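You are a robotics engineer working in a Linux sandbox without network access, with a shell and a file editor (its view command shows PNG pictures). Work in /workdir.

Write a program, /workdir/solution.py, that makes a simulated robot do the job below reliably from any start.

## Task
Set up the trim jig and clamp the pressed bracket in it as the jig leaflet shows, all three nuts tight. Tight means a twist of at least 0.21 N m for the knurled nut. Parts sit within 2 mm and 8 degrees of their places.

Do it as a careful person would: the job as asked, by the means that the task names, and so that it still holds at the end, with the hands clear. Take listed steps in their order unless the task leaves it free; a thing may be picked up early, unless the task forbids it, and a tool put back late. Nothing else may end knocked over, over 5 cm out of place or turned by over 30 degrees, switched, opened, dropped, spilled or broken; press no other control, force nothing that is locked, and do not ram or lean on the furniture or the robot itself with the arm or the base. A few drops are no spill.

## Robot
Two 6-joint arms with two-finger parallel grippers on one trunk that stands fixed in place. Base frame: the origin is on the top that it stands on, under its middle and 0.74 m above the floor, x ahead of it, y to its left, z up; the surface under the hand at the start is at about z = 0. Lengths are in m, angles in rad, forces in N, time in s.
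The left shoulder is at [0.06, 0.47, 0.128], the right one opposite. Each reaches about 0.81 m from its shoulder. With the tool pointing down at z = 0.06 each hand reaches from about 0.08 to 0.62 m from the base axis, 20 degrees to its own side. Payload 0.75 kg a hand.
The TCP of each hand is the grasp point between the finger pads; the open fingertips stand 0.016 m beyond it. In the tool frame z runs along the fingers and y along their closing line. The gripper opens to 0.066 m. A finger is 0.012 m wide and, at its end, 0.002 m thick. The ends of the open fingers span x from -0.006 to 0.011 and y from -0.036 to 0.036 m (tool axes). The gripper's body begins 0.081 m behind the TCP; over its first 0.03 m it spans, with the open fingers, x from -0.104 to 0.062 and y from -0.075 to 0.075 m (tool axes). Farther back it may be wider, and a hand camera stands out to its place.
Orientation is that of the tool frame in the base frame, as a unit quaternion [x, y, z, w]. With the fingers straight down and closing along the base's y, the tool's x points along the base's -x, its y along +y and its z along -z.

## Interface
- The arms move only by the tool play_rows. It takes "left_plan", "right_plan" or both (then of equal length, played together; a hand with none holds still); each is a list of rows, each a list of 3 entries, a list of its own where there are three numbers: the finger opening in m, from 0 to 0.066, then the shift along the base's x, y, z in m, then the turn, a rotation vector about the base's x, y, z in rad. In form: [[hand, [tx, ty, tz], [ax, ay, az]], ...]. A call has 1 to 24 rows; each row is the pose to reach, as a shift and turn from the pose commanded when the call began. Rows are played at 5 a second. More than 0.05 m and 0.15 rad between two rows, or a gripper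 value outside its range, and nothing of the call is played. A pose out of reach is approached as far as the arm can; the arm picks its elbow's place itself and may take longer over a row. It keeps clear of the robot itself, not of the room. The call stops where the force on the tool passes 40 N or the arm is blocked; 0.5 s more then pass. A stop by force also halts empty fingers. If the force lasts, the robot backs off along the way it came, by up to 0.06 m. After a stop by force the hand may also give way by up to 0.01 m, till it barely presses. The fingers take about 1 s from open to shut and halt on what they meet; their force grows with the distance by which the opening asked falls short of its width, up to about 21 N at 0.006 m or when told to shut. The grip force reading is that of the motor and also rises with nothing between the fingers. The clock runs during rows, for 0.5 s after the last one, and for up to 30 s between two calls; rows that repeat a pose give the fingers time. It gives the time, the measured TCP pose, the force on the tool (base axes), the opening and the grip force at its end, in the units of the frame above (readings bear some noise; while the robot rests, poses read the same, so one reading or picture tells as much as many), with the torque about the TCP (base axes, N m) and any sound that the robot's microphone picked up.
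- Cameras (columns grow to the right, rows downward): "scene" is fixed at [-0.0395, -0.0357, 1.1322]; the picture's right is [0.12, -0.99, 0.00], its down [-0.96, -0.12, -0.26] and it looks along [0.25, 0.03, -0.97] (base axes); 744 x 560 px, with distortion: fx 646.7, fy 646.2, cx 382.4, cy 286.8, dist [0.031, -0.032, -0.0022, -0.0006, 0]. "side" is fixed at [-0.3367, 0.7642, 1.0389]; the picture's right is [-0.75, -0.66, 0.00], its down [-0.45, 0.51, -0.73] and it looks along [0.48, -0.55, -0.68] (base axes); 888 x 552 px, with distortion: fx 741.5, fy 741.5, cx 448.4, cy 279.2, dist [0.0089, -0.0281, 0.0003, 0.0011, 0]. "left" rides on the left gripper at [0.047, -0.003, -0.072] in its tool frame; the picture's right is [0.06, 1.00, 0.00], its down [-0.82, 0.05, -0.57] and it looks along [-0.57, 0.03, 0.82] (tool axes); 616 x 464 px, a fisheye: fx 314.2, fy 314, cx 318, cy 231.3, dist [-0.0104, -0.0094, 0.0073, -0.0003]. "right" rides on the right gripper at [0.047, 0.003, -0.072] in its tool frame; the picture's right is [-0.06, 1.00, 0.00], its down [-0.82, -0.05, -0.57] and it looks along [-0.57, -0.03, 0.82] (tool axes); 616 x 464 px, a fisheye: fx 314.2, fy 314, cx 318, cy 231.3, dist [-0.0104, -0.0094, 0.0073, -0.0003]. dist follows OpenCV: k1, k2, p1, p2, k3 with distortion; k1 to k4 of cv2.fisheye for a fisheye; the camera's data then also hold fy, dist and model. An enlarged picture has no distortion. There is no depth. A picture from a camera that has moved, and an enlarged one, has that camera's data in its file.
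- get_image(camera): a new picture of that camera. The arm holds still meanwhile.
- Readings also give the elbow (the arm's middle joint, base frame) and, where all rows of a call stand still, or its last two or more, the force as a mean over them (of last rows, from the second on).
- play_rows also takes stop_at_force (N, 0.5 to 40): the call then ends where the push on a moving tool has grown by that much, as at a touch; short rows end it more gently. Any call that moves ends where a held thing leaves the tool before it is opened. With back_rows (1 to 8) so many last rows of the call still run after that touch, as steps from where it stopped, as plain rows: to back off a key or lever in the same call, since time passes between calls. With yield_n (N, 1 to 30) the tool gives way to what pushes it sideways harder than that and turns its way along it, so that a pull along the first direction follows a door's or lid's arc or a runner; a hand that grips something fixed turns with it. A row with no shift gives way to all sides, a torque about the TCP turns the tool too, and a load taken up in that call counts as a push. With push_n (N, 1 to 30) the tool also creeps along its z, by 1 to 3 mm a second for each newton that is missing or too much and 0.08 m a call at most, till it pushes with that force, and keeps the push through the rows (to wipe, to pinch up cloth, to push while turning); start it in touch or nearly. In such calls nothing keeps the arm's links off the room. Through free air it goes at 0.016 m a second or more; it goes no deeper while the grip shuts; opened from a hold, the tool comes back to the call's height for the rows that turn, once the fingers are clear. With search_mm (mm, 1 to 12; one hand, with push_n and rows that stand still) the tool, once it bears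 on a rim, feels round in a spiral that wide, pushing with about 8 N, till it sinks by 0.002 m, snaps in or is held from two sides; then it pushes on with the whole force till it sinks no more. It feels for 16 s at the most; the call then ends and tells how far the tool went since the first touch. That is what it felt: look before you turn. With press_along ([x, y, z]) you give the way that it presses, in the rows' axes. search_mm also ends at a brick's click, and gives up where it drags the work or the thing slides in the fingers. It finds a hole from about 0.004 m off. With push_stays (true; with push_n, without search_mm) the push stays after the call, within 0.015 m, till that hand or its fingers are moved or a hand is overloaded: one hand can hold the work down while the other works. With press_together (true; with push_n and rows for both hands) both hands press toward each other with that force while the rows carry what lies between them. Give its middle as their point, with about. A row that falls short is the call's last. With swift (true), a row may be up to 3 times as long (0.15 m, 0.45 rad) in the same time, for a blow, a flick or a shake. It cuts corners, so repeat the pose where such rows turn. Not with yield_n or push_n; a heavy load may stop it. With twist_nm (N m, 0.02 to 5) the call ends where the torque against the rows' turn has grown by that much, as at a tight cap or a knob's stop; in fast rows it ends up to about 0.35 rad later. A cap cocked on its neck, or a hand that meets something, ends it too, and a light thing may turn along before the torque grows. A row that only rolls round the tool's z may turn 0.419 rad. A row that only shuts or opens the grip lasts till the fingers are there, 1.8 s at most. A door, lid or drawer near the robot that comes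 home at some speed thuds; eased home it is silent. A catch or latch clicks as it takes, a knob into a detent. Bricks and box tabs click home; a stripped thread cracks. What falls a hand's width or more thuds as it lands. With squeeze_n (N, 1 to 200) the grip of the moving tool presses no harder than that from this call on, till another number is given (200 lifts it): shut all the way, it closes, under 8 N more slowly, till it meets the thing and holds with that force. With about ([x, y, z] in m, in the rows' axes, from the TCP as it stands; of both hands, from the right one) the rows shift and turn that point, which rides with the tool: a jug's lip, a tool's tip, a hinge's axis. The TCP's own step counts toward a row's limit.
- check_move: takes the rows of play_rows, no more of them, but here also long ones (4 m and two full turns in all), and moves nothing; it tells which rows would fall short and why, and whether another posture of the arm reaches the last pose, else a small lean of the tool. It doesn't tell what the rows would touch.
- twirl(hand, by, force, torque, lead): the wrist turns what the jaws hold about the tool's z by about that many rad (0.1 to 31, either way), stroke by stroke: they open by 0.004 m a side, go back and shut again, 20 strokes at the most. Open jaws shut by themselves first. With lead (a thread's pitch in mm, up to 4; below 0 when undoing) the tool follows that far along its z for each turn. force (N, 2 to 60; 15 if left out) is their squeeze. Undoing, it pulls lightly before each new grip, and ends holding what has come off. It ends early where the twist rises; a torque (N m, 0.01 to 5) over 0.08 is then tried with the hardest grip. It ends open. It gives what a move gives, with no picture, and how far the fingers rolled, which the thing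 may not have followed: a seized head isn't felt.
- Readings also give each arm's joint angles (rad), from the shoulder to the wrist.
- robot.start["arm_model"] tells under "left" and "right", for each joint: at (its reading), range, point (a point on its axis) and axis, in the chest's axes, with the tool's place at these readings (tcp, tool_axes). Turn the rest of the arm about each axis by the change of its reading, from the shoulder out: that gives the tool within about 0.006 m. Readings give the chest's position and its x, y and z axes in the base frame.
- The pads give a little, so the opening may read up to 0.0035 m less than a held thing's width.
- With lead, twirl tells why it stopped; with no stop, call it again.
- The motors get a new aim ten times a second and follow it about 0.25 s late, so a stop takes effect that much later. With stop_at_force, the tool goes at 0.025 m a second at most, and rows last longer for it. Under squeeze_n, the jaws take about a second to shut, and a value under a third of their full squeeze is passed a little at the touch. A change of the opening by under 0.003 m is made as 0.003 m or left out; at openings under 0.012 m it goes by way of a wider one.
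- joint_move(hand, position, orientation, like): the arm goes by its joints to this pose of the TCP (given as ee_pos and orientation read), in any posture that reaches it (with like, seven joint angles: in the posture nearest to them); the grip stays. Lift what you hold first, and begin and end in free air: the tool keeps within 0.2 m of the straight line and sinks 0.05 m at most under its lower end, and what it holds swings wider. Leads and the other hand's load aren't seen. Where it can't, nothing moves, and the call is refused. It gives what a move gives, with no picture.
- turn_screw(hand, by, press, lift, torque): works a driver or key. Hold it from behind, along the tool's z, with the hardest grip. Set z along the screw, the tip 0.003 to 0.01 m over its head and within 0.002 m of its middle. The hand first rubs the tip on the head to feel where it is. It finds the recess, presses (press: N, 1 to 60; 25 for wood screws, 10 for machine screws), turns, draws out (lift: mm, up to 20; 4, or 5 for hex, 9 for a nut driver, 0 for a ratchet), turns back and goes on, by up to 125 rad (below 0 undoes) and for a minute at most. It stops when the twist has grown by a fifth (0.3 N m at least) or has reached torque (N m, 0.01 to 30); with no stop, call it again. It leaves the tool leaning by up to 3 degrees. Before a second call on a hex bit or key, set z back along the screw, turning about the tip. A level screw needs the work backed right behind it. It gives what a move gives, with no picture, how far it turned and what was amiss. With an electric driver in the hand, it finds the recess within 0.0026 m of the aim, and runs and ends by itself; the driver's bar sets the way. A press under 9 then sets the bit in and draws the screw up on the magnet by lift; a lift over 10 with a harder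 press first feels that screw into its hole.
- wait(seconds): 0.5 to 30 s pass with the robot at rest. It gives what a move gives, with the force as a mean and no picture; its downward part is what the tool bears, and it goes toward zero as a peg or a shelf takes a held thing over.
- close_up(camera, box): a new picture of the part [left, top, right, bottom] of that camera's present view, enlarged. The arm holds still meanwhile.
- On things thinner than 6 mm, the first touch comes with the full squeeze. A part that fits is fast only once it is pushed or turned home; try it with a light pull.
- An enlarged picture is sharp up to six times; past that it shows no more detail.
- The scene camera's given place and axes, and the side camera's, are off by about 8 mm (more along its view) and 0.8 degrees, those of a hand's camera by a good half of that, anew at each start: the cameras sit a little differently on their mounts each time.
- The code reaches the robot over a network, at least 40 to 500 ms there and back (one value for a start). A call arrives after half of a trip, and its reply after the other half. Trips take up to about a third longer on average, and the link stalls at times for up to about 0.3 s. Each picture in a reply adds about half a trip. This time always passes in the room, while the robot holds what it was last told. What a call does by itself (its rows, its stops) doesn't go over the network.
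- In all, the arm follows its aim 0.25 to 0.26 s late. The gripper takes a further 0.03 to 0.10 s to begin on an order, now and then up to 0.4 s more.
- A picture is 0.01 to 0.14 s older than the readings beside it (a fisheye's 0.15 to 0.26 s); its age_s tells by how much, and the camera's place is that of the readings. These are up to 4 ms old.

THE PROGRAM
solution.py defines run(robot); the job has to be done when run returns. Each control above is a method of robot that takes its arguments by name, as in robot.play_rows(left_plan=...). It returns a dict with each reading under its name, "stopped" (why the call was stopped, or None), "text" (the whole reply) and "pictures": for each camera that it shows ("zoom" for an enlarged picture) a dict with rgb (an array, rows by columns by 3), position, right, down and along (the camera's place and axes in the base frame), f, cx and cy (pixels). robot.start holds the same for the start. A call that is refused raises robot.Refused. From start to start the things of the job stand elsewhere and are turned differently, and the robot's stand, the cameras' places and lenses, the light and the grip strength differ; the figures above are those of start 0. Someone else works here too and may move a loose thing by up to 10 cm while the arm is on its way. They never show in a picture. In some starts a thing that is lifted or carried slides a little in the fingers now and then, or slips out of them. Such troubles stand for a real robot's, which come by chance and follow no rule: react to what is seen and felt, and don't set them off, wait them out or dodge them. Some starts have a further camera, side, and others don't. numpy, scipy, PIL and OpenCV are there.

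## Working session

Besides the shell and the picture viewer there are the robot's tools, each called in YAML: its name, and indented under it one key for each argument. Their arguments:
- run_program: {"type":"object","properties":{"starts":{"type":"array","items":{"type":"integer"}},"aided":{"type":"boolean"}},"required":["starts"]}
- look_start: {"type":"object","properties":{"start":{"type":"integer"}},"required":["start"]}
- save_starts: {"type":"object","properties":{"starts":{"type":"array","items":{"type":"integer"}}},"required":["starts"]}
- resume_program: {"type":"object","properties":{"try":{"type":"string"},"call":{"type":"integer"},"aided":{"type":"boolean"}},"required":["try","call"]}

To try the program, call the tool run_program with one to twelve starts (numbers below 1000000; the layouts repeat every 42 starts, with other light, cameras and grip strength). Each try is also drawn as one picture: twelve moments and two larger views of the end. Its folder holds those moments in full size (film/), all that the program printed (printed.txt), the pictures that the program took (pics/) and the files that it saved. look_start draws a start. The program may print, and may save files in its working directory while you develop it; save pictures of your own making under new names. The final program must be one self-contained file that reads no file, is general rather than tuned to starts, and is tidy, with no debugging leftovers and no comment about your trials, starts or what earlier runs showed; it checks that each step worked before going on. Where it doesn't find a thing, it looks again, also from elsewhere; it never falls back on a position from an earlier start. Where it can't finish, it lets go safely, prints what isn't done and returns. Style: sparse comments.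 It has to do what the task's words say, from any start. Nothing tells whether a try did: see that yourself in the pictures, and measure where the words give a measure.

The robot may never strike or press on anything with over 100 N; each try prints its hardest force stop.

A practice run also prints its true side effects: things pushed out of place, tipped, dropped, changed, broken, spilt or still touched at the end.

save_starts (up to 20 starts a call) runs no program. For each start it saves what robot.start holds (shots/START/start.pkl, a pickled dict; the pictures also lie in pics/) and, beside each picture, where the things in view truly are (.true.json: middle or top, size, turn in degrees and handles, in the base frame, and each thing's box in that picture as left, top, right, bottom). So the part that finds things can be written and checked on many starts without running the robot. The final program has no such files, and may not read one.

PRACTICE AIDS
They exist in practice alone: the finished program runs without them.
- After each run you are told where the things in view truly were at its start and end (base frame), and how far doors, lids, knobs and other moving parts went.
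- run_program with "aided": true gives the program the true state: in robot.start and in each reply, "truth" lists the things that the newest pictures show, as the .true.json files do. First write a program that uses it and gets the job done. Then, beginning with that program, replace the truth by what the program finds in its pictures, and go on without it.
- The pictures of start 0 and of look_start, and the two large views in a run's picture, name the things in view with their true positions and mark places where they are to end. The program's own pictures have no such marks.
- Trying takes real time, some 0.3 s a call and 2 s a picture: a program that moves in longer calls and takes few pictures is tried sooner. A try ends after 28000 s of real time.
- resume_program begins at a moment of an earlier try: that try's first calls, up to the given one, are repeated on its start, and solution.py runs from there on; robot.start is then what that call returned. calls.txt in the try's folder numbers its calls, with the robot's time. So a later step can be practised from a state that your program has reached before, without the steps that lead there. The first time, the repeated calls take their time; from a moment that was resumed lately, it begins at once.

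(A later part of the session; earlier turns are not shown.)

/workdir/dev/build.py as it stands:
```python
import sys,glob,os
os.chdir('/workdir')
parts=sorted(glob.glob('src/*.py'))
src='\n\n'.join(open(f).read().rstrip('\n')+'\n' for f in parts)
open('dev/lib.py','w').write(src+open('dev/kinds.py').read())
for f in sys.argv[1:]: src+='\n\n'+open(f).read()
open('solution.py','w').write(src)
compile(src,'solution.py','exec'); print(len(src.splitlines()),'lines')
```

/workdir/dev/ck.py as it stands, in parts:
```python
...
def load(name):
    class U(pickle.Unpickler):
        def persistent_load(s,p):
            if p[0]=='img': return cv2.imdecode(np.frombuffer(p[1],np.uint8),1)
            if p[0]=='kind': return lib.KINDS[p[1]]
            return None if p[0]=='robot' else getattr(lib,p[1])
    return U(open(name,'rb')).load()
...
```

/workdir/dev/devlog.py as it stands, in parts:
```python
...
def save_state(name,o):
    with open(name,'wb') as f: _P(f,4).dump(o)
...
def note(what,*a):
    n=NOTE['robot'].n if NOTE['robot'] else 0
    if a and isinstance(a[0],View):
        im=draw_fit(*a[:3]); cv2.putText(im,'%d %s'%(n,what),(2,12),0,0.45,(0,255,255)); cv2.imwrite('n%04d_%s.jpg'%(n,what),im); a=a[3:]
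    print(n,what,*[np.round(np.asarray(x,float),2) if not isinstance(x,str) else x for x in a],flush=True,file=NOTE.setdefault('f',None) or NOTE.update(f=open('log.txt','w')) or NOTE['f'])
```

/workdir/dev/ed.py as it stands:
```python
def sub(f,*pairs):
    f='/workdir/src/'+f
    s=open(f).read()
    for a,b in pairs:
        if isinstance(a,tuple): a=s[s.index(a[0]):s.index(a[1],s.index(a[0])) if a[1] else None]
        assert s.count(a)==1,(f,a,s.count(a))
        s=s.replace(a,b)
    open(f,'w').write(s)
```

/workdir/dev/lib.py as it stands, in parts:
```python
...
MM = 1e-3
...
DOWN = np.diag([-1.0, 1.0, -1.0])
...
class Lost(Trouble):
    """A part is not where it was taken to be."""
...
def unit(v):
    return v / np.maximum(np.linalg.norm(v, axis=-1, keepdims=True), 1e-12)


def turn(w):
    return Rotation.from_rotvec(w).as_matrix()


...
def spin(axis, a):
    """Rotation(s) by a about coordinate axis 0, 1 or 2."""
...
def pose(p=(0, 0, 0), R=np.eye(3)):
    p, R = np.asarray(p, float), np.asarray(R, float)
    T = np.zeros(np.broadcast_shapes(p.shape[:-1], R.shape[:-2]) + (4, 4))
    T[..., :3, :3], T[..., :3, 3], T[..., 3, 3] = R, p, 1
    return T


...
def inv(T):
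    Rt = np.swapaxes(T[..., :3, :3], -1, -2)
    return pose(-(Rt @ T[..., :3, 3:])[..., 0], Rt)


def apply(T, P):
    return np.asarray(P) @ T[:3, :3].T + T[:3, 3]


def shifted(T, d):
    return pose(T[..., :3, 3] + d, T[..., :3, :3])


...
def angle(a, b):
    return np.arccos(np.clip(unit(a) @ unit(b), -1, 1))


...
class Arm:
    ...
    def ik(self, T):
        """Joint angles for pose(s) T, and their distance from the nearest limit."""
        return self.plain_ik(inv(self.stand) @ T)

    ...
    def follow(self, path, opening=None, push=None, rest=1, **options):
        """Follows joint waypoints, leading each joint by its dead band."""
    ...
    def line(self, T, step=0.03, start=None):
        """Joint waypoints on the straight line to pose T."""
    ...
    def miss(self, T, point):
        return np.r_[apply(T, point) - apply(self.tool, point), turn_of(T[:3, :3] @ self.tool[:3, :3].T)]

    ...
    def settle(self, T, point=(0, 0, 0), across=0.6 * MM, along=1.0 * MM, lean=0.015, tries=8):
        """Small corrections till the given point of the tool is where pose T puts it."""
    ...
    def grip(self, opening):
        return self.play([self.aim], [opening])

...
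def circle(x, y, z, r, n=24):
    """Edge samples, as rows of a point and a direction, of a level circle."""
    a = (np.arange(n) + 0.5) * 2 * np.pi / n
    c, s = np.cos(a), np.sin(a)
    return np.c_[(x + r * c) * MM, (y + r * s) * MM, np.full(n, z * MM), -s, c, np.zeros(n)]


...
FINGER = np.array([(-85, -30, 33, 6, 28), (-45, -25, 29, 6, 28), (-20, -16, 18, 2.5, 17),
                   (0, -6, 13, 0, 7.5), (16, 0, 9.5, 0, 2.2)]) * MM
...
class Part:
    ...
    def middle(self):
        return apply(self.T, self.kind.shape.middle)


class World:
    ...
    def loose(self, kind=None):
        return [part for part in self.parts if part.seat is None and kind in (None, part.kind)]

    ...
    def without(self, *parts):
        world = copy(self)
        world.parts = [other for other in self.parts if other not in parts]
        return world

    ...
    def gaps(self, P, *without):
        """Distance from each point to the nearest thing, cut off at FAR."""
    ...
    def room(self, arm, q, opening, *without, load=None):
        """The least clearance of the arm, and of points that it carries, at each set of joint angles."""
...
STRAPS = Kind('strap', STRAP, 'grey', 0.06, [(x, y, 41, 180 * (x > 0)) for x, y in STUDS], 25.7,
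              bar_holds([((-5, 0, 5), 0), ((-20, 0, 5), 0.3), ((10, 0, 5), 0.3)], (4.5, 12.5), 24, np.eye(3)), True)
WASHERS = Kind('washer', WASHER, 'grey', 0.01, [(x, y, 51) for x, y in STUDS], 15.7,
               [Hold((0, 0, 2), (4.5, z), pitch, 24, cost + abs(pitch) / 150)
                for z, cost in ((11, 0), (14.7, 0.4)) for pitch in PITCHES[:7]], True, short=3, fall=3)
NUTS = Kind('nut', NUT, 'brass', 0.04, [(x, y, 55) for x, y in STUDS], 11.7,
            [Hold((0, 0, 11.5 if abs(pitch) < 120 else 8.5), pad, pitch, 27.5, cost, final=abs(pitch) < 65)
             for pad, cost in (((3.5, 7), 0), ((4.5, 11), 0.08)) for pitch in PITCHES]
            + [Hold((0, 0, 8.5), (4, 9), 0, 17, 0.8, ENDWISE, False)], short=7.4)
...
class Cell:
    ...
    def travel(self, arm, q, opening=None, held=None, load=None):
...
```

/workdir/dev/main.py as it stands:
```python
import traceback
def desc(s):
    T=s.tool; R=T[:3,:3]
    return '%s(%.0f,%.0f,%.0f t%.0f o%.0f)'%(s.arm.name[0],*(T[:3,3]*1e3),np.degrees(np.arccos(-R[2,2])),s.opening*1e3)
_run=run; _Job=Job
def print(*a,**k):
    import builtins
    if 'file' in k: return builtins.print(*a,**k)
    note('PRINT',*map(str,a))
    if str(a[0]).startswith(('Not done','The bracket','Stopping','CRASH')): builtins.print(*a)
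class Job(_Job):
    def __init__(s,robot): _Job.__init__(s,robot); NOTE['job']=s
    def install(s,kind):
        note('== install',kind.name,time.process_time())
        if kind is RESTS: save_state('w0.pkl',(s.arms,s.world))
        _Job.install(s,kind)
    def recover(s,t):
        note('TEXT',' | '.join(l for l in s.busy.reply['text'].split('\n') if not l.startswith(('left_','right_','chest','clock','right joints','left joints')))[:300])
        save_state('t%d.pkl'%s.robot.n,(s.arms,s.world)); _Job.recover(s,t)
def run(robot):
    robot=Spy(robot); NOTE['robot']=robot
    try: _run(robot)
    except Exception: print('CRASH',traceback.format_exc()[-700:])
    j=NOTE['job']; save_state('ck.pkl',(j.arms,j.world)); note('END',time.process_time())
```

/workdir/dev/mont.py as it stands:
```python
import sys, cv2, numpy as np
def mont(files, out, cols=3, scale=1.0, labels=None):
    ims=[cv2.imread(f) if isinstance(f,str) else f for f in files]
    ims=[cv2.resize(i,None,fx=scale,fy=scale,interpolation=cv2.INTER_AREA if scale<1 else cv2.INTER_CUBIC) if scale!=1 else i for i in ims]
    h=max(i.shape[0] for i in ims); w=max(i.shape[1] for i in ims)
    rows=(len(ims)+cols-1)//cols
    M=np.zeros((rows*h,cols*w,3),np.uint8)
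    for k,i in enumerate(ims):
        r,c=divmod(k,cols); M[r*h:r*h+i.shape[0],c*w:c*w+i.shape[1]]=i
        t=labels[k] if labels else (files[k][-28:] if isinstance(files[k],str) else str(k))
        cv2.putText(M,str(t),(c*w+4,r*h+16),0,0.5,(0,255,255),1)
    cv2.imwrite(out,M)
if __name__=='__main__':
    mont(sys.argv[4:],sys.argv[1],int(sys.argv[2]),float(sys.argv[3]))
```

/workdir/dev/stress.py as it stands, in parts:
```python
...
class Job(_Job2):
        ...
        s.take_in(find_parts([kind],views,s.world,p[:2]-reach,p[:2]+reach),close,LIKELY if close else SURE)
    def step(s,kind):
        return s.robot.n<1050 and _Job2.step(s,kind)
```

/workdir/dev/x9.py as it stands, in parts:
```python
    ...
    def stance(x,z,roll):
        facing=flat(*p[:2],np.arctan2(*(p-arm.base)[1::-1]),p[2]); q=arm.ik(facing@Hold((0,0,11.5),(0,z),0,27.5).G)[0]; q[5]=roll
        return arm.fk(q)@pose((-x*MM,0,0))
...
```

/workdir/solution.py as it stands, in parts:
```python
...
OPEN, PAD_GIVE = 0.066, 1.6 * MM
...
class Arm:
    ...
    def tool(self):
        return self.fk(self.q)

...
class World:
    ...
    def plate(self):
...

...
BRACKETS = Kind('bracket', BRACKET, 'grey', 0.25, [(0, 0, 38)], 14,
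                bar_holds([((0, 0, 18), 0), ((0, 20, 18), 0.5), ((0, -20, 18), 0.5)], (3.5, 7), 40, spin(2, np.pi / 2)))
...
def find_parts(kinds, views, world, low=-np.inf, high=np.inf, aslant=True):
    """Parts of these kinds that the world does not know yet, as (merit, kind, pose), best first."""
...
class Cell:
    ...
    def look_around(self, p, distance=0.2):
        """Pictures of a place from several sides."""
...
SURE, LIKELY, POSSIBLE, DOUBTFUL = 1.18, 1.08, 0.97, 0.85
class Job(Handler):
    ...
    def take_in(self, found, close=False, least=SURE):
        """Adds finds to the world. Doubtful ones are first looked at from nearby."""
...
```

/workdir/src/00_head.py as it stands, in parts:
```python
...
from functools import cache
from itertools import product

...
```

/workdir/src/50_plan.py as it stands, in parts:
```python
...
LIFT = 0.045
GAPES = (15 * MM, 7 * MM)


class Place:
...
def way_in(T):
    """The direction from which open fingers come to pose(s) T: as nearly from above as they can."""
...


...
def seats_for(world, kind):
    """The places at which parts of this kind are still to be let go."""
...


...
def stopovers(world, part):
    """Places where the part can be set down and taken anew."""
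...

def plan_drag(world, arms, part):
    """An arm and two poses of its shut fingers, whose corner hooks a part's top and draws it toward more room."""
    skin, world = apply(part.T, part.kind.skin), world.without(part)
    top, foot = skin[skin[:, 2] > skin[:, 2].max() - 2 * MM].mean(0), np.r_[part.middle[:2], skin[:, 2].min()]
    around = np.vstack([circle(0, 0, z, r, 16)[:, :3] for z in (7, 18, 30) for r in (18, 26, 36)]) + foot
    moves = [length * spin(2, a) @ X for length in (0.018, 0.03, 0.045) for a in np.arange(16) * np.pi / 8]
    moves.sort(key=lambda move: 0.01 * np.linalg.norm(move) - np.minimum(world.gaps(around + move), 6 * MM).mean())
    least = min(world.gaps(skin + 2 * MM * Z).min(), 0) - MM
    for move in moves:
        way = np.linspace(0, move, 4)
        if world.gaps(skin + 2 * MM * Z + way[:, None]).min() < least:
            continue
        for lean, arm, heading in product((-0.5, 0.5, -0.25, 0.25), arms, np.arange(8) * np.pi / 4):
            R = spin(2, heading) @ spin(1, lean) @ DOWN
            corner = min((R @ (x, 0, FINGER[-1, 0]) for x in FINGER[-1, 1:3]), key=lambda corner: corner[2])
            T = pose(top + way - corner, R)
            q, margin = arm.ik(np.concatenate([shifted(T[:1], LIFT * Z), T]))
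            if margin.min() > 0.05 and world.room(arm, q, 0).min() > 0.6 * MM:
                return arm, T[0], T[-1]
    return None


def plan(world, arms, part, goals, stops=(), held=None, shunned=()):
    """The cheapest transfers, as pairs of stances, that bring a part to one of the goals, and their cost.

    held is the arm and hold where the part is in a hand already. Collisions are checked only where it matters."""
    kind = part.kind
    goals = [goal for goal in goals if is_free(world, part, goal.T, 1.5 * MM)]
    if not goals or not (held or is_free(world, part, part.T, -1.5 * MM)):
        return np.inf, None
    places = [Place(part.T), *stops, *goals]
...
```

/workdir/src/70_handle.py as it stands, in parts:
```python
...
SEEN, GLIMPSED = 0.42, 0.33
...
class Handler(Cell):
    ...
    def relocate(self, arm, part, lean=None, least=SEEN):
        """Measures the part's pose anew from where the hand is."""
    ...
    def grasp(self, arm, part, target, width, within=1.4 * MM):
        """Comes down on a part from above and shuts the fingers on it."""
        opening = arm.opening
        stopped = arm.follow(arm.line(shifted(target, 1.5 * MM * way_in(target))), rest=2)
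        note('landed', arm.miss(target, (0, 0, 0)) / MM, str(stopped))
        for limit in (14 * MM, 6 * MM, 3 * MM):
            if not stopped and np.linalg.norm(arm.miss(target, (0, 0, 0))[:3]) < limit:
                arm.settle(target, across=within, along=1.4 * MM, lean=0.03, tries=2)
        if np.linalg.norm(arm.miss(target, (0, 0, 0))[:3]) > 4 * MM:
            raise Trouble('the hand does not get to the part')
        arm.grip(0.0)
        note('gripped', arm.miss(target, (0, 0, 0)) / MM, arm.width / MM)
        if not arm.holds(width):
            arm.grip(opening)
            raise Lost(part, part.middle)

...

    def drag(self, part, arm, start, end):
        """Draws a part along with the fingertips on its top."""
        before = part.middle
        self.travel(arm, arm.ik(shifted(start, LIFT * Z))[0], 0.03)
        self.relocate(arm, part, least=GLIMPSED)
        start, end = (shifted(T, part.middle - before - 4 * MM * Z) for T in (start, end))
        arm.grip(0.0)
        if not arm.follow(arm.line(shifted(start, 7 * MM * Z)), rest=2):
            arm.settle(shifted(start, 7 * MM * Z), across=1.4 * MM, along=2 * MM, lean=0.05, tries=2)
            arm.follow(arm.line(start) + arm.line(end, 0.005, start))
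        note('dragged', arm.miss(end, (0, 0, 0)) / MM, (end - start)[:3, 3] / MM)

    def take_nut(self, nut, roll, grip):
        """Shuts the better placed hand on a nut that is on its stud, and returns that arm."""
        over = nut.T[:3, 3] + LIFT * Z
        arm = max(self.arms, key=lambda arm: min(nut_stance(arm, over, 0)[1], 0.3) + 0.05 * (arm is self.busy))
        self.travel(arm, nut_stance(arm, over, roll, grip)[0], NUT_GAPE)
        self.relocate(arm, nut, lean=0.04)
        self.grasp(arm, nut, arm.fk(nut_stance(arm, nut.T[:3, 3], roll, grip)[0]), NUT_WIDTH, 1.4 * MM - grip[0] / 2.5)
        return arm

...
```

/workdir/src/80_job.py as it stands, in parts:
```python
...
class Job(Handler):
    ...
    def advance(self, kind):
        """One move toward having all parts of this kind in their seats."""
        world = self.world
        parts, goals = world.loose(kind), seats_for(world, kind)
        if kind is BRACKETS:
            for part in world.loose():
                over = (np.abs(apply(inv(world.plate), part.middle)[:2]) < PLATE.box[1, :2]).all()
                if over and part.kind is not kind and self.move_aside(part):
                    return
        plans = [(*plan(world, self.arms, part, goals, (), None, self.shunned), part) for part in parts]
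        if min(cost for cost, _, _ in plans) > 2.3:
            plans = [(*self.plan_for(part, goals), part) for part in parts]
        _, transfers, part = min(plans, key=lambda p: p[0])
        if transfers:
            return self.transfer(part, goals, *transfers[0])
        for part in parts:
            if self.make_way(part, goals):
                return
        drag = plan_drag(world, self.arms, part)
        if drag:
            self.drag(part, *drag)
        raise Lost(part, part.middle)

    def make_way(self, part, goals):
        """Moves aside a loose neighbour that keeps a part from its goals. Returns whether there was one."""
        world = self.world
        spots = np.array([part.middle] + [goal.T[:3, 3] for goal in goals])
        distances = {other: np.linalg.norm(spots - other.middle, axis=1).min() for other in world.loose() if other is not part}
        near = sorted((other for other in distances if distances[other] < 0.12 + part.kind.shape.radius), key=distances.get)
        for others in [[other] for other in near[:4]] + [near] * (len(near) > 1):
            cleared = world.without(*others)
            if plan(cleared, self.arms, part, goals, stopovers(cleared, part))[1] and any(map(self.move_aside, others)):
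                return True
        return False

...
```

```bash
cd /workdir/dev && ls /tmp/bad_*.pkl | wc -l && cat > e_tmp.py <<'EOF'
from ed import sub
sub('50_plan.py',
(("def plan_drag(","def plan(world"),'''def plan_shove(world, arms, part):
    """An arm and two poses of its shut fingers, between which they push a part toward more room."""
    skin, others = apply(part.T, part.kind.skin), world.without(part)
    foot = np.r_[apply(part.T, part.kind.centre)[:2], skin[:, 2].min()]
    around = np.vstack([circle(0, 0, z, r, 16)[:, :3] for z in (7, 18, 30) for r in (18, 26, 36)]) + foot
    moves = [length * spin(2, a) @ X for length in (0.01, 0.018, 0.03, 0.045) for a in np.arange(24) * np.pi / 12]
    moves.sort(key=lambda move: 0.01 * np.linalg.norm(move) - np.minimum(others.gaps(around + move), 6 * MM).mean())
    least = min(others.gaps(skin + 2 * MM * Z).min(), 0) - MM
    leans = np.array([turn(w) for w in (0 * X, 0.3 * X, -0.3 * X, 0.3 * Y, -0.3 * Y)])
    for move in moves:
        d = unit(move)
        lane = skin[np.abs((skin - foot) @ np.cross(Z, d)) < 5 * MM]
        way = np.linspace(0, move, 5)
        if not len(lane) or others.gaps(skin + 2 * MM * Z + way[:, None]).min() < least:
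            continue
        rear = lane[lane @ d < (lane @ d).min() + 2 * MM]
        height = max(rear[:, 2].max() - 7 * MM, foot[2] + 2 * MM)
        tip = foot + ((rear - foot) @ d).min() * d + (height - foot[2]) * Z - 6.5 * MM * d
        R = (spin(2, np.arctan2(d[1], d[0]) + np.array([0.5, -0.5]) * np.pi) @ leans[:, None] @ DOWN).reshape(-1, 3, 3)
        for arm, start in product(arms, pose(tip - R @ FINGERTIP, R)):
            T = shifted(start, np.vstack([LIFT * Z, 0.3 * LIFT * Z, way + np.linspace(0, 4 * MM * d, 5)]))
            q, margin = arm.ik(T)
            if margin.min() > 0.05 and world.room(arm, q[:3], 0).min() > MM and others.room(arm, q[3:], 0).min() > MM:
                return arm, start, T[-1]
    return None


'''),
("GAPES = (15 * MM, 7 * MM)\n","GAPES = (15 * MM, 7 * MM)\nFINGERTIP = np.array([4.7, 0, 16]) * MM\n"))
EOF
python3 e_tmp.py && cd .. && python3 dev/build.py dev/devlog.py dev/main.py dev/stress.py && cd dev && cat > t3.py <<'EOF'
from ck import *
import time
for f in sorted(glob.glob('/tmp/bad_*')):
    arms,W,part=load(f); t=time.time(); goals=seats_for(W,part.kind)
    if plan(W,arms,part,goals,stopovers(W,part))[1]: print(f[9:],'has plan now'); continue
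    d=plan_shove(W,arms,part); c=None; rel=(apply(inv(W.plate),part.middle)/MM).round()
    if d:
        mv=(d[2]-d[1])[:3,3]; part.T=shifted(part.T,mv-unit(mv)*4*MM); c=plan(W,arms,part,goals,stopovers(W,part))[0]
    print(f[9:],rel,round(part.T[2,2],1), d and (d[0].name,((d[2]-d[1])[:2,3]/MM).round()),c and round(c,1), round(time.time()-t,1),flush=True)
EOF
timeout 560 python3 t3.py
```

```text
75
2292 lines
guide_post_1_14.pkl [ 87. 162.  11.] 0.0 ('left', array([49.,  0.])) 4.3 14.7
nut_1_17.pkl [127. -62.  14.] 0.0 ('right', array([ 13., -47.])) 4.1 3.1
nut_1_38.pkl [ 132. -114.   14.] 0.0 ('right', array([22.,  0.])) 1.6 2.2
nut_1_43.pkl [ 24. -33.  27.] -1.0 None None 2.7
nut_1_5.pkl [ -22. -130.   32.] 0.0 None None 2.1
nut_1_63.pkl [ 8. 32. 27.] 1.0 None None 3.8
nut_1_65.pkl [ -52. -307.    9.] -1.0 ('right', array([-14.,   4.])) inf 1.8
nut_1_71.pkl [ 52. -70.  27.] 1.0 ('right', array([ 0., 22.])) inf 5.5
nut_1_82.pkl [-154. -298.    9.] -1.0 ('right', array([  7., -12.])) inf 1.4
nut_1_83.pkl [-81. -68.  31.] 0.6 ('right', array([-47.,  13.])) 1.4 2.3
nut_1_89.pkl [-133. -217.    9.] -1.0 None None 1.6
rest_button_1_16.pkl [218. 324.  16.] -1.0 ('left', array([  7., -12.])) 5.3 12.3
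strap_1_11.pkl [  12. -277.    9.] 1.0 None None 0.9
strap_1_13.pkl [  33. -192.    9.] 1.0 None None 1.0
strap_1_15.pkl [-41.  20.  23.] 1.0 ('left', array([ 10., -10.])) inf 3.1
strap_1_22.pkl [ 56. -54.  23.] 1.0 ('right', array([-12.,   7.])) inf 2.2
strap_1_23.pkl [  50. -177.    5.] 1.0 ('right', array([14., -4.])) inf 1.2
strap_1_24.pkl [ 55. -58.  23.] 1.0 ('right', array([-4., 14.])) inf 1.9
strap_1_28.pkl [-22.  50.  23.] 1.0 None None 2.5
strap_1_29.pkl [-47. -41.  23.] 1.0 ('right', array([ 7., 12.])) inf 2.2
strap_1_35.pkl [ -70. -135.   23.] 1.0 ('right', array([-14.,   4.])) inf 2.3
strap_1_36.pkl [ 62. -12.  23.] 1.0 ('right', array([  0., -14.])) inf 1.2
strap_1_4.pkl [  36. -267.    9.] 1.0 ('right', array([ 0., 14.])) inf 1.0
strap_1_40.pkl [ 47. -63.  23.] 1.0 ('right', array([-7., 12.])) inf 2.0
strap_1_43.pkl [-37.  26.  23.] 1.0 ('right', array([ 7., 12.])) inf 2.0
strap_1_44.pkl [ -8. -41.  23.] 1.0 None None 2.5
strap_1_46.pkl [ 15. -52.  23.] 1.0 None None 2.5
washer_1_0.pkl [ -55. -227.    2.] 1.0 None None 3.2
washer_1_1.pkl [   1. -290.    2.] 1.0 None None 2.9
washer_1_10.pkl [  37. -263.    2.] 1.0 None None 3.1
washer_1_12.pkl [ -62. -204.    2.] 1.0 None None 3.2
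washer_1_13.pkl [  21. -296.    2.] 1.0 None None 3.0
washer_1_14.pkl [   3. -196.    2.] 1.0 None None 3.2
washer_1_15.pkl [  11. -202.    2.] 1.0 None None 2.2
washer_1_16.pkl [  -4. -304.    2.] 1.0 ('right', array([ 0., 14.])) inf 3.3
washer_1_17.pkl [-33. -69.  20.] 1.0 None None 3.6
washer_1_18.pkl [ -14. -297.    2.] 1.0 None None 3.0
washer_1_19.pkl [-48. -45.  20.] 1.0 ('right', array([12.,  7.])) inf 3.8
washer_1_2.pkl [  -8. -248.    2.] 1.0 None None 3.0
washer_1_20.pkl [  10. -301.    2.] 1.0 None None 2.8
washer_1_21.pkl [ -44. -183.    2.] 1.0 None None 3.4
washer_1_22.pkl [-14. -18.  20.] 1.0 None None 4.1
washer_1_23.pkl [ 16. -55.  20.] 1.0 None None 3.8
washer_1_24.pkl [  16. -208.    2.] 1.0 None None 3.2
washer_1_25.pkl [ -42. -121.   20.] 1.0 ('right', array([14.,  4.])) inf 4.5
washer_1_26.pkl [  23. -197.    2.] 1.0 None None 2.3
washer_1_27.pkl [  46. -204.    2.] 1.0 None None 3.6
washer_1_29.pkl [-42. -53.  20.] 1.0 ('right', array([14.,  0.])) inf 4.3
washer_1_3.pkl [  56. -179.    2.] 1.0 None None 3.6
washer_1_30.pkl [   4. -246.    2.] 1.0 None None 3.1
washer_1_31.pkl [ -90. -229.    2.] 1.0 None None 3.1
washer_1_32.pkl [  17. -252.    2.] 1.0 None None 3.0
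washer_1_33.pkl [ -42. -199.    2.] 1.0 None None 3.4
washer_1_34.pkl [ -22. -303.    2.] 1.0 None None 3.0
washer_1_35.pkl [ -14. -302.    2.] 1.0 ('right', array([ 7., 12.])) inf 3.0
washer_1_36.pkl [-101. -315.    2.] 1.0 None None 2.8
washer_1_37.pkl [  16. -313.    2.] 1.0 ('right', array([ 7., 12.])) inf 3.3
washer_1_38.pkl [ -36. -218.    2.] 1.0 None None 3.4
washer_1_39.pkl [ 40. -49.  20.] 1.0 None None 3.8
washer_1_4.pkl [   3. -182.    2.] 1.0 None None 2.3
washer_1_40.pkl [ -12. -213.    2.] 1.0 None None 3.1
washer_1_41.pkl [ -21. -251.    2.] 1.0 None None 3.0
washer_1_42.pkl [   6. -221.    2.] 1.0 None None 2.1
washer_1_43.pkl [  -2. -287.    2.] 1.0 None None 2.8
washer_1_44.pkl [ -18. -301.    2.] 1.0 None None 2.9
washer_1_45.pkl [ -25. -239.    2.] 1.0 None None 3.1
washer_1_46.pkl [   3. -216.    2.] 1.0 None None 3.1
washer_1_47.pkl [-60. -63.  20.] 1.0 ('right', array([14.,  0.])) inf 3.9
washer_1_48.pkl [  -1. -258.    2.] 1.0 None None 3.0
washer_1_49.pkl [  10. -266.    2.] 1.0 None None 2.9
washer_1_5.pkl [ -13. -266.    2.] 1.0 None None 2.9
washer_1_6.pkl [  -5. -210.    2.] 1.0 None None 3.3
washer_1_7.pkl [ -43. -262.    2.] 1.0 None None 3.0
washer_1_8.pkl [  14. -308.    2.] 1.0 ('right', array([14.,  4.])) inf 2.6
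washer_1_9.pkl [  4. -51.  20.] 1.0 None None 3.3
```

```bash
cd /workdir/dev && rm /tmp/bad_washer*; cat > t8.py <<'EOF'
from ck import *
import time
for f,kind in (('../runs/040_start130/t1488.pkl',NUTS),('../runs/040_start128/t511.pkl',STRAPS),('../runs/041_start135/ck.pkl',STRAPS)):
  arms,W=load(f); goals=seats_for(W,kind)
  for part in W.loose(kind):
    T0=part.T
    for it in range(5):
        t=time.time(); c=min(plan(W,arms,p,goals,stopovers(W,p))[0] for p in W.loose(kind)); rel=(apply(inv(W.plate),part.middle)/MM).round()
        if c<np.inf: print(f[8:],rel,'plan',round(c,1)); break
        d=plan_shove(W,arms,part)
        print(f[8:],rel,round(part.T[2,2],1), d and (d[0].name,((d[2]-d[1])[:2,3]/MM).round(),round(np.degrees(angle(d[1][:3,2],-Z)))), round(time.time()-t,1),flush=True)
        if not d: break
        mv=(d[2]-d[1])[:3,3]; part.T=shifted(part.T,mv-unit(mv)*4*MM)
    part.T=T0
EOF
timeout 560 python3 t8.py
```

```text
040_start130/t1488.pkl [ 63. -26.  28.] 1.0 ('right', array([-14.,  -4.]), 17) 3.4
040_start130/t1488.pkl [ 53. -29.  28.] 1.0 ('right', array([-14.,  -4.]), 17) 3.3
040_start130/t1488.pkl [ 44. -31.  28.] 1.0 ('right', array([-14.,   0.]), 17) 3.7
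040_start130/t1488.pkl [ 34. -31.  28.] 1.0 None 4.5
040_start128/t511.pkl [-34. -54.  47.] 1.0 ('left', array([  0., -14.]), 17) 1.4
040_start128/t511.pkl [-34. -64.  47.] 1.0 ('left', array([  0., -49.]), 17) 1.3
040_start128/t511.pkl [ -34. -109.   47.] plan 3.7
041_start135/ck.pkl [  53. -248.   20.] 1.0 ('right', array([49.,  0.]), 0) 1.4
041_start135/ck.pkl [  98. -248.   20.] plan 1.0
041_start135/ck.pkl [  48. -202.   20.] 1.0 ('right', array([22.,  0.]), 0) 1.9
041_start135/ck.pkl [  66. -202.   20.] 1.0 ('right', array([22.,  0.]), 0) 1.6
041_start135/ck.pkl [  84. -202.   20.] 1.0 ('right', array([34.,  0.]), 0) 1.0
041_start135/ck.pkl [ 114. -202.   20.] plan 1.0
041_start135/ck.pkl [  35. -226.   25.] 0.8 ('right', array([-49.,   0.]), 0) 0.9
041_start135/ck.pkl [ -10. -226.   25.] plan 1.0
```

```bash
cd /workdir/dev && cat > e_tmp.py <<'EOF'
from ed import sub
sub('50_plan.py',
(("def plan_shove(","def plan(world"),'''def pushing_poses(part, d):
    """Poses of shut fingers that can push a part along d: behind it, or with a corner pressed into its hole."""
    skin, centre = apply(part.T, part.kind.skin), apply(part.T, part.kind.centre)
    lane = skin[np.abs((skin - centre) @ np.cross(Z, d)) < 6 * MM] - centre
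    rear = lane[lane @ d < (lane @ d).min() + 2 * MM]
    behind = centre + ((rear @ d).min() - 6.5 * MM) * d + max(rear[:, 2].max() - 7 * MM, lane[:, 2].min() + 2 * MM) * Z
    hole = np.r_[part.T[:2, 3], skin[:, 2].max() - 7 * MM] - 1.5 * MM * d
    for R in spin(2, np.arctan2(d[1], d[0]) + np.array([0.5, -0.5]) * np.pi):
        for lean in (0 * X, 0.3 * X, -0.3 * X, 0.3 * Y, -0.3 * Y):
            yield False, pose(behind, R @ turn(lean) @ DOWN) @ pose(-FINGERTIP.mean(0))
        if part.kind in (STRAPS, WASHERS, NUTS) and abs(part.T[2, 2]) > 0.9:
            for lean, corner in zip((-0.55, 0.55), FINGERTIP):
                yield True, pose(hole, R @ spin(1, lean) @ DOWN) @ pose(-corner)


def plan_shove(world, arms, part):
    """An arm and two poses of its shut fingers, between which they push a part further into the open."""
    skin, others = apply(part.T, part.kind.skin), world.without(part)
    foot = np.r_[part.middle[:2], skin[:, 2].min()]
    around = np.array([np.vstack([circle(0, 0, z, r, 16)[:, :3] for r in (8, 18, 26, 34)]) for z in range(8, 70, 8)]) + foot

    def openness(move):
        return np.clip(others.gaps(around + move).min(0), 0, 6 * MM).mean() - 0.01 * np.linalg.norm(move)

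    moves = [length * spin(2, a) @ X for length in (0.01, 0.018, 0.03, 0.045) for a in np.arange(24) * np.pi / 12]
    least = min(others.gaps(skin + 2 * MM * Z).min(), 0) - MM
    for move in sorted((move for move in moves if openness(move) > openness(0 * X)), key=openness, reverse=True):
        if others.gaps(skin + 2 * MM * Z + np.linspace(0, move, 5)[:, None]).min() < least:
            continue
        way = np.vstack([LIFT * Z, 0.3 * LIFT * Z, np.linspace(0, move + 4 * MM * unit(move), 5)])
        for (hooked, start), arm in product(sorted(pushing_poses(part, unit(move)), key=lambda p: p[0]), arms):
            q, margin = arm.ik(shifted(start, way))
            if margin.min() > 0.05 and others.room(arm, q, 0).min() > MM and (hooked or world.room(arm, q[:3], 0).min() > MM):
                return arm, start, shifted(start, way[-1])
    return None


'''),
("FINGERTIP = np.array([4.7, 0, 16]) * MM\n","FINGERTIP = np.array([(x, 0, FINGER[-1, 0]) for x in FINGER[-1, 1:3]])\n"))
sub('70_handle.py',
(("    def drag(","    def take_nut"),'''    def shove(self, part, arm, start, end):
        """Pushes a part along with the shut fingers."""
        before = part.middle
        self.travel(arm, arm.ik(shifted(start, LIFT * Z))[0], 0.03)
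        self.relocate(arm, part, least=GLIMPSED)
        start, end = (shifted(T, part.middle - before) for T in (start, end))
        arm.grip(0.0)
        if not arm.follow(arm.line(shifted(start, 12 * MM * Z)), rest=2):
            arm.settle(shifted(start, 12 * MM * Z), across=1.4 * MM, along=2 * MM, lean=0.05, tries=2)
            arm.follow(arm.line(start) + arm.line(end, 0.005, start))
        note('shoved', arm.miss(end, (0, 0, 0)) / MM, (end - start)[:3, 3] / MM, np.degrees(angle(end[:3, 2], -Z)))

'''),
("""        stopped = arm.follow(arm.line(shifted(target, 1.5 * MM * way_in(target))), rest=2)
""","""        near, there = (shifted(target, height * way_in(target)) for height in (12 * MM, 1.5 * MM))
        stopped = arm.follow(arm.line(near)) or arm.follow(arm.line(there), rest=2)
"""))
sub('80_job.py',
("""        drag = plan_drag(world, self.arms, part)
        if drag:
            self.drag(part, *drag)
        raise Lost(part, part.middle)
""","""        parts.sort(key=lambda part: -part.middle[2])
        for part in parts:
            shove = plan_shove(world, self.arms, part)
            if shove:
                self.shove(part, *shove)
                raise Lost(part, part.middle)
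        raise Lost(parts[0], parts[0].middle)
"""),
(("        for others in [[other]","    def step("),'''
        def works_without(others):
            cleared = world.without(*others)
            return others and plan(cleared, self.arms, part, goals, stopovers(cleared, part))[1]

        if not works_without(near):
            return False
        for other in near[::-1]:
            fewer = [neighbour for neighbour in near if neighbour is not other]
            near = fewer if works_without(fewer) else near
        return any(map(self.move_aside, near))

'''))
EOF
python3 e_tmp.py && cd .. && python3 dev/build.py dev/devlog.py dev/main.py dev/stress.py && cd dev && timeout 300 python3 t8.py; timeout 270 python3 t3.py
```

```text
2312 lines
040_start130/t1488.pkl [ 63. -26.  28.] 1.0 ('right', array([49.,  0.]), 32) 3.1
040_start130/t1488.pkl [108. -26.  28.] plan 1.1
040_start128/t511.pkl [-34. -54.  47.] 1.0 None 2.1
041_start135/ck.pkl [  53. -248.   20.] 1.0 ('right', array([ -9., -33.]), 32) 1.2
041_start135/ck.pkl [  46. -277.   20.] plan 1.6
041_start135/ck.pkl [  48. -202.   20.] 1.0 ('right', array([ 0., 34.]), 32) 1.3
041_start135/ck.pkl [  48. -172.   20.] plan 1.5
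041_start135/ck.pkl [  35. -226.   25.] 0.8 ('right', array([-49.,   0.]), 0) 1.1
041_start135/ck.pkl [ -10. -226.   25.] plan 1.0
guide_post_1_14.pkl [ 87. 162.  11.] 0.0 ('left', array([49.,  0.])) 4.3 14.3
nut_1_17.pkl [127. -62.  14.] 0.0 ('right', array([13., 47.])) 5.0 4.3
nut_1_38.pkl [ 132. -114.   14.] 0.0 ('right', array([ 19., -11.])) 1.6 2.3
nut_1_43.pkl [ 24. -33.  27.] -1.0 None None 2.7
nut_1_5.pkl [ -22. -130.   32.] 0.0 None None 2.4
nut_1_63.pkl [ 8. 32. 27.] 1.0 None None 3.9
nut_1_65.pkl [ -52. -307.    9.] -1.0 ('right', array([-25., -42.])) 4.6 2.3
nut_1_71.pkl [ 52. -70.  27.] 1.0 ('right', array([29., 17.])) 1.1 3.6
nut_1_82.pkl [-154. -298.    9.] -1.0 ('right', array([-29.,  17.])) 4.9 2.4
nut_1_83.pkl [-81. -68.  31.] 0.6 ('right', array([-47.,  13.])) 1.4 2.8
nut_1_89.pkl [-133. -217.    9.] -1.0 ('right', array([14.,  4.])) 8.2 4.3
rest_button_1_16.pkl [218. 324.  16.] -1.0 None None 3.3
strap_1_11.pkl [  12. -277.    9.] 1.0 ('right', array([  0., -14.])) 2.1 1.5
strap_1_13.pkl [  33. -192.    9.] 1.0 None None 0.8
strap_1_15.pkl [-41.  20.  23.] 1.0 None None 3.5
strap_1_22.pkl [ 56. -54.  23.] 1.0 None None 2.8
strap_1_23.pkl [  50. -177.    5.] 1.0 ('right', array([14., -4.])) inf 1.4
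strap_1_24.pkl [ 55. -58.  23.] 1.0 None None 2.3
strap_1_28.pkl [-22.  50.  23.] 1.0 None None 3.0
strap_1_29.pkl [-47. -41.  23.] 1.0 None None 2.4
strap_1_35.pkl [ -70. -135.   23.] 1.0 ('right', array([12., -7.])) 2.2 1.9
strap_1_36.pkl [ 62. -12.  23.] 1.0 ('right', array([  0., -14.])) inf 1.3
strap_1_4.pkl [  36. -267.    9.] 1.0 None None 1.4
strap_1_40.pkl [ 47. -63.  23.] 1.0 None None 2.2
strap_1_43.pkl [-37.  26.  23.] 1.0 None None 2.5
strap_1_44.pkl [ -8. -41.  23.] 1.0 None None 2.4
strap_1_46.pkl [ 15. -52.  23.] 1.0 None None 2.5
```

```bash
cd /workdir/dev && cat > t9.py <<'EOF'
from ck import *
arms,W=load('../runs/040_start128/t511.pkl'); 
for part in W.loose(STRAPS):
    rel=inv(W.plate)@part.T; print(rel[:3,3]/MM,rel[:3,0],rel[:3,2])
part=[p for p in W.loose(STRAPS) if p.T[2,3]>0.035][0]
skin, others = apply(part.T, part.kind.skin), W.without(part)
foot = np.r_[part.middle[:2], skin[:, 2].min()]
around = np.array([np.vstack([circle(0, 0, z, r, 16)[:, :3] for r in (8, 18, 26, 34)]) for z in range(8, 70, 8)]) + foot
def openness(move): return np.clip(others.gaps(around + move).min(0), 0, 6 * MM).mean() - 0.01 * np.linalg.norm(move)
print(openness(0*X)/MM, others.gaps(skin + 2 * MM * Z).min()/MM)
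for L in (0.01,0.018,0.03):
  for a in (150,180,210,270):
    move=L*spin(2,np.radians(a))@X
    way = np.vstack([LIFT * Z, 0.3 * LIFT * Z, np.linspace(0, move + 4 * MM * unit(move), 5)])
    out=[]
    for hooked,start in pushing_poses(part,unit(move)):
        if hooked:
          for arm in arms:
            q,m=arm.ik(shifted(start,way)); out.append((round(m.min(),2),round(others.room(arm,q,0).min()/MM,1)))
    print(L,a,round(openness(move)/MM,2),round(others.gaps(skin + 2 * MM * Z + np.linspace(0, move, 5)[:, None]).min()/MM,1),[(float(a),float(b)) for a,b in out if a>0.05])
EOF
python3 t9.py
```

```text
[-33.76 -51.61  42.02] [ 0.  1. -0.] [-0.08  0.    1.  ]
4.464268931413175 2.043381990167966
0.01 150 5.14 2.0 [(0.25, -7.1), (0.12, -0.3), (0.3, -9.8)]
0.01 180 5.24 2.0 [(0.47, -1.7), (0.17, -1.7), (0.36, -4.8), (0.37, -1.7), (0.45, -4.9), (0.15, -4.9)]
0.01 210 5.14 2.0 [(0.46, -0.3), (0.42, -0.3), (0.74, -9.8), (0.74, -7.1), (0.42, -0.3)]
0.01 270 4.37 2.0 [(0.66, -0.3), (0.35, -12.2), (0.35, -8.9), (0.65, -0.3)]
0.018 150 5.47 2.0 [(0.25, -7.1), (0.12, -0.3), (0.3, -9.8)]
0.018 180 5.58 -1.4 [(0.47, -1.7), (0.17, -1.7), (0.35, -4.8), (0.36, -1.7), (0.45, -4.9), (0.15, -4.9)]
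0.018 210 5.39 -1.8 [(0.46, -0.3), (0.42, -0.3), (0.73, -9.8), (0.73, -7.1), (0.42, -0.3)]
0.018 270 4.22 2.0 [(0.64, -0.3), (0.35, -12.2), (0.35, -8.9), (0.64, -0.3)]
0.03 150 5.7 2.0 [(0.25, -7.1), (0.12, -0.3), (0.3, -9.8)]
0.03 180 5.7 -1.5 [(0.47, -1.7), (0.17, -1.7), (0.33, -4.8), (0.34, -1.7), (0.45, -4.9), (0.15, -4.9)]
0.03 210 5.54 -3.1 [(0.46, -0.3), (0.42, -0.3), (0.71, -9.8), (0.71, -7.1), (0.42, -0.3)]
0.03 270 4.02 2.0 [(0.63, -2.5), (0.35, -12.2), (0.35, -8.9), (0.62, -2.4)]
```

```bash
cd /workdir/dev && cat > e_tmp.py <<'EOF'
from ed import sub
sub('50_plan.py',
(("def plan_shove(","def plan(world"),'''def shove_by(world, arms, part, move):
    """An arm and two poses of its shut fingers between which they push a part by so much, or None."""
    skin, others = apply(part.T, part.kind.skin) + 2 * MM * Z, world.without(part)
    if others.gaps(skin + np.linspace(0, move, 5)[:, None]).min() < min(others.gaps(skin).min(), 0) - MM:
        return None
    way = np.vstack([LIFT * Z, 0.3 * LIFT * Z, np.linspace(0, move + 4 * MM * unit(move), 5)])
    for (hooked, start), arm in product(sorted(pushing_poses(part, unit(move)), key=lambda p: p[0]), arms):
        q, margin = arm.ik(shifted(start, way))
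        if margin.min() > 0.05 and others.room(arm, q, 0).min() > MM and (hooked or world.room(arm, q[:3], 0).min() > MM):
            return arm, *shifted(start, way[[2, -1]] - hooked * 4 * MM * Z)
    return None


def plan_shove(world, arms, part):
    """A shove after which the part can be picked, or else one that brings it further into the open."""
    others = world.without(part)
    foot = np.r_[part.middle[:2], apply(part.T, part.kind.skin)[:, 2].min()]
    around = np.array([np.vstack([circle(0, 0, z, r, 16)[:, :3] for r in (8, 18, 26, 34)]) for z in range(8, 70, 8)]) + foot

    def openness(move):
        return np.clip(others.gaps(around + move).min(0), 0, 6 * MM).mean() - 0.01 * np.linalg.norm(move)

    moves = [length * spin(2, a) @ X for length in (0.01, 0.02, 0.035, 0.055) for a in np.arange(24) * np.pi / 12]
    shoves = ((move, shove) for move in sorted(moves, key=openness, reverse=True) if (shove := shove_by(world, arms, part, move)))
    fallback, spots = None, stopovers(world, part)
    for move, shove in islice(shoves, 10):
        if plan(others, arms, Part(part.kind, shifted(part.T, move)), spots)[1]:
            return shove
        if not fallback and openness(move) > openness(0 * X):
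            fallback = shove
    return fallback


'''),
("skin[:, 2].max() - 7 * MM] - 1.5","skin[:, 2].max() - 3 * MM] - 1.5"))
sub('00_head.py',("import product","import islice, product"))
EOF
python3 e_tmp.py && cd .. && python3 dev/build.py dev/devlog.py dev/main.py dev/stress.py && cd dev && rm /tmp/bad_strap_1_{22,24,28,29,40,43,44,46}.pkl; timeout 300 python3 t8.py; timeout 270 python3 t3.py
```

```text
2323 lines
040_start130/t1488.pkl [ 63. -26.  28.] 1.0 ('right', array([ 57., -15.]), 32) 3.2
040_start130/t1488.pkl [116. -41.  28.] plan 1.1
040_start128/t511.pkl [-34. -54.  47.] 1.0 ('right', array([-28.,  28.]), 32) 4.4
040_start128/t511.pkl [-59. -29.  47.] plan 1.4
041_start135/ck.pkl [  53. -248.   20.] 1.0 ('right', array([-10., -38.]), 32) 1.9
041_start135/ck.pkl [  44. -282.   20.] plan 1.6
041_start135/ck.pkl [  48. -202.   20.] 1.0 ('right', array([-20.,  34.]), 32) 2.1
041_start135/ck.pkl [  31. -172.   20.] plan 2.0
041_start135/ck.pkl [  35. -226.   25.] 0.8 ('right', array([-59.,   0.]), 0) 2.2
041_start135/ck.pkl [ -20. -226.   25.] plan 1.0
guide_post_1_14.pkl [ 87. 162.  11.] 0.0 ('left', array([59.,  0.])) 4.2 20.3
nut_1_17.pkl [127. -62.  14.] 0.0 ('right', array([ 15., -57.])) 3.8 5.8
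nut_1_38.pkl [ 132. -114.   14.] 0.0 ('right', array([ 17., -17.])) 1.7 3.6
nut_1_43.pkl [ 24. -33.  27.] -1.0 None None 4.8
nut_1_5.pkl [ -22. -130.   32.] 0.0 None None 2.7
nut_1_63.pkl [ 8. 32. 27.] 1.0 None None 6.1
nut_1_65.pkl [ -52. -307.    9.] -1.0 ('right', array([  0., -39.])) 4.6 3.1
nut_1_71.pkl [ 52. -70.  27.] 1.0 ('left', array([ 38., -10.])) 1.1 3.9
nut_1_82.pkl [-154. -298.    9.] -1.0 ('right', array([-34.,  20.])) 4.8 3.4
nut_1_83.pkl [-81. -68.  31.] 0.6 ('right', array([-57.,  15.])) 1.2 3.7
nut_1_89.pkl [-133. -217.    9.] -1.0 ('right', array([14.,  4.])) 8.2 5.1
rest_button_1_16.pkl [218. 324.  16.] -1.0 ('left', array([  7., -12.])) 5.3 14.5
strap_1_11.pkl [  12. -277.    9.] 1.0 ('right', array([ 15., -57.])) 1.1 2.5
strap_1_13.pkl [  33. -192.    9.] 1.0 None None 1.4
strap_1_15.pkl [-41.  20.  23.] 1.0 None None 11.7
strap_1_23.pkl [  50. -177.    5.] 1.0 ('right', array([24.,  0.])) 2.2 4.1
strap_1_35.pkl [ -70. -135.   23.] 1.0 ('right', array([ -4., -14.])) 2.0 2.1
strap_1_36.pkl [ 62. -12.  23.] 1.0 ('right', array([  0., -14.])) inf 5.0
strap_1_4.pkl [  36. -267.    9.] 1.0 ('right', array([-10., -38.])) 2.0 2.1
```

```bash
cd /workdir && cat > dev/stress2.py <<'EOF'
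import random
_Job2=Job
class Job(_Job2):
    """drops parts on purpose into tight spots (practice only)"""
    def __init__(s,robot):
        _Job2.__init__(s,robot); s.rng=random.Random(int(1e6*abs(robot.start['left_ee_pos'][0]+robot.start['right_ft_force'][0])))
        s.left={'strap':s.rng.random()<0.6,'nut':1}
    def put(s,part,hold,stance):
        k=part.kind.name; arm=stance.arm
        if s.left.get(k) and stance.place.seat is not None:
            s.left[k]=0
            load=apply(inv(hold.G),part.kind.skin)
            if k=='nut':
                s.travel(arm,arm.ik(shifted(stance.tool,LIFT*Z))[0],held=part,load=load)
                y=stance.place.T[1,3]-s.world.plate[1,3]
                side=s.rng.choice([-1,1]) if abs(y)<0.04 else -np.sign(y)
                T=shifted(stance.tool,side*0.028*s.world.plate[:3,1])
                arm.follow(arm.line(shifted(T,LIFT*Z))); arm.follow(arm.line(shifted(T,0.002*Z)),rest=3)
            elif s.rng.random()<0.5:
                o=np.mean([p.middle for p in s.world.loose(STRAPS) if p is not part],0)
                d=(o-arm.tool[:3,3])*(1,1,0)
                arm.follow(arm.line(shifted(arm.tool,d+(s.rng.uniform(-0.01,0.01),0.023*(np.linalg.norm(d)<0.02),-0.015))),rest=3)
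            else:
                s.travel(arm,arm.ik(shifted(stance.tool,LIFT*Z))[0],held=part,load=load)
                d=(s.world.plate[:3,3]-stance.tool[:3,3])*(1,1,0)
                arm.follow(arm.line(shifted(arm.tool,0.4*d+(0,0.03*(abs(d[1])<0.04),0))),rest=3)
            note('DROP',k,0,arm.tool[:3,3]/MM,apply(inv(s.world.plate),arm.tool[:3,3])/MM)
            arm.grip(min(arm.width+0.008,OPEN)); arm.grip(0.0)
            if arm.width<3*MM: return False,hold
        return _Job2.put(s,part,hold,stance)
    def search_near(s,kind,p,reach,close=False):
        views=s.look_around(p,0.2 if kind is not BRACKETS else 0.25)
        if not close: save_state('v%d.pkl'%s.robot.n,(s.arms,s.world,kind,p,reach,[dict({k:x for k,x in v.__dict__.items() if k!='cache'}) for v in views]))
        s.take_in(find_parts([kind],views,s.world,p[:2]-reach,p[:2]+reach),close,LIKELY if close else SURE)
    def step(s,kind):
        return s.robot.n<1050 and _Job2.step(s,kind)
EOF
python3 dev/build.py dev/devlog.py dev/main.py dev/stress2.py && python3 -m pyflakes solution.py 2>/dev/null | head; cd dev && (timeout 280 python3 m20.py ../runs/041_start142/w0.pkl ../runs/041_start139/w0.pkl | grep -v "^nut\|^washer" | cut -c1-150) ; mkdir -p ../keep/src_042 && cp ../src/*.py ../keep/src_042/
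```

```text
2331 lines
== start ../runs/041_start142/w0.pkl [340.59 -49.9 ] -0.0
rest button  tilt   0 cost 1.82 0.6s l(366,356,35 t40 o37)>l(309,-143,41 t40 o37)
locating pin tilt   0 cost 1.92 0.2s l(483,137,36 t40 o37)>l(371,-143,41 t40 o37)
heel post    tilt  90 cost 4.39 6.1s r(502,-30,19 t20 o37)>r(132,-232,19 t20 o37) ; r(119,-219,16 t40 o37)>r(431,-50,42 t50 o37)
guide post   tilt   0 cost 1.70 0.1s l(564,283,58 t40 o36)>l(339,-176,64 t40 o36)
cpu 17.012956525
== start ../runs/041_start139/w0.pkl [327.66 -49.21] 0.0
rest button  tilt   0 cost 1.82 0.6s l(266,346,35 t40 o37)>l(297,-142,41 t40 o37)
locating pin tilt   0 cost 2.07 0.2s l(578,221,35 t40 o37)>l(359,-142,41 t40 o37)
heel post    tilt   1 cost 1.75 0.8s l(379,123,37 t39 o37)>l(420,-49,43 t40 o37)
cpu 13.011909327000001
```

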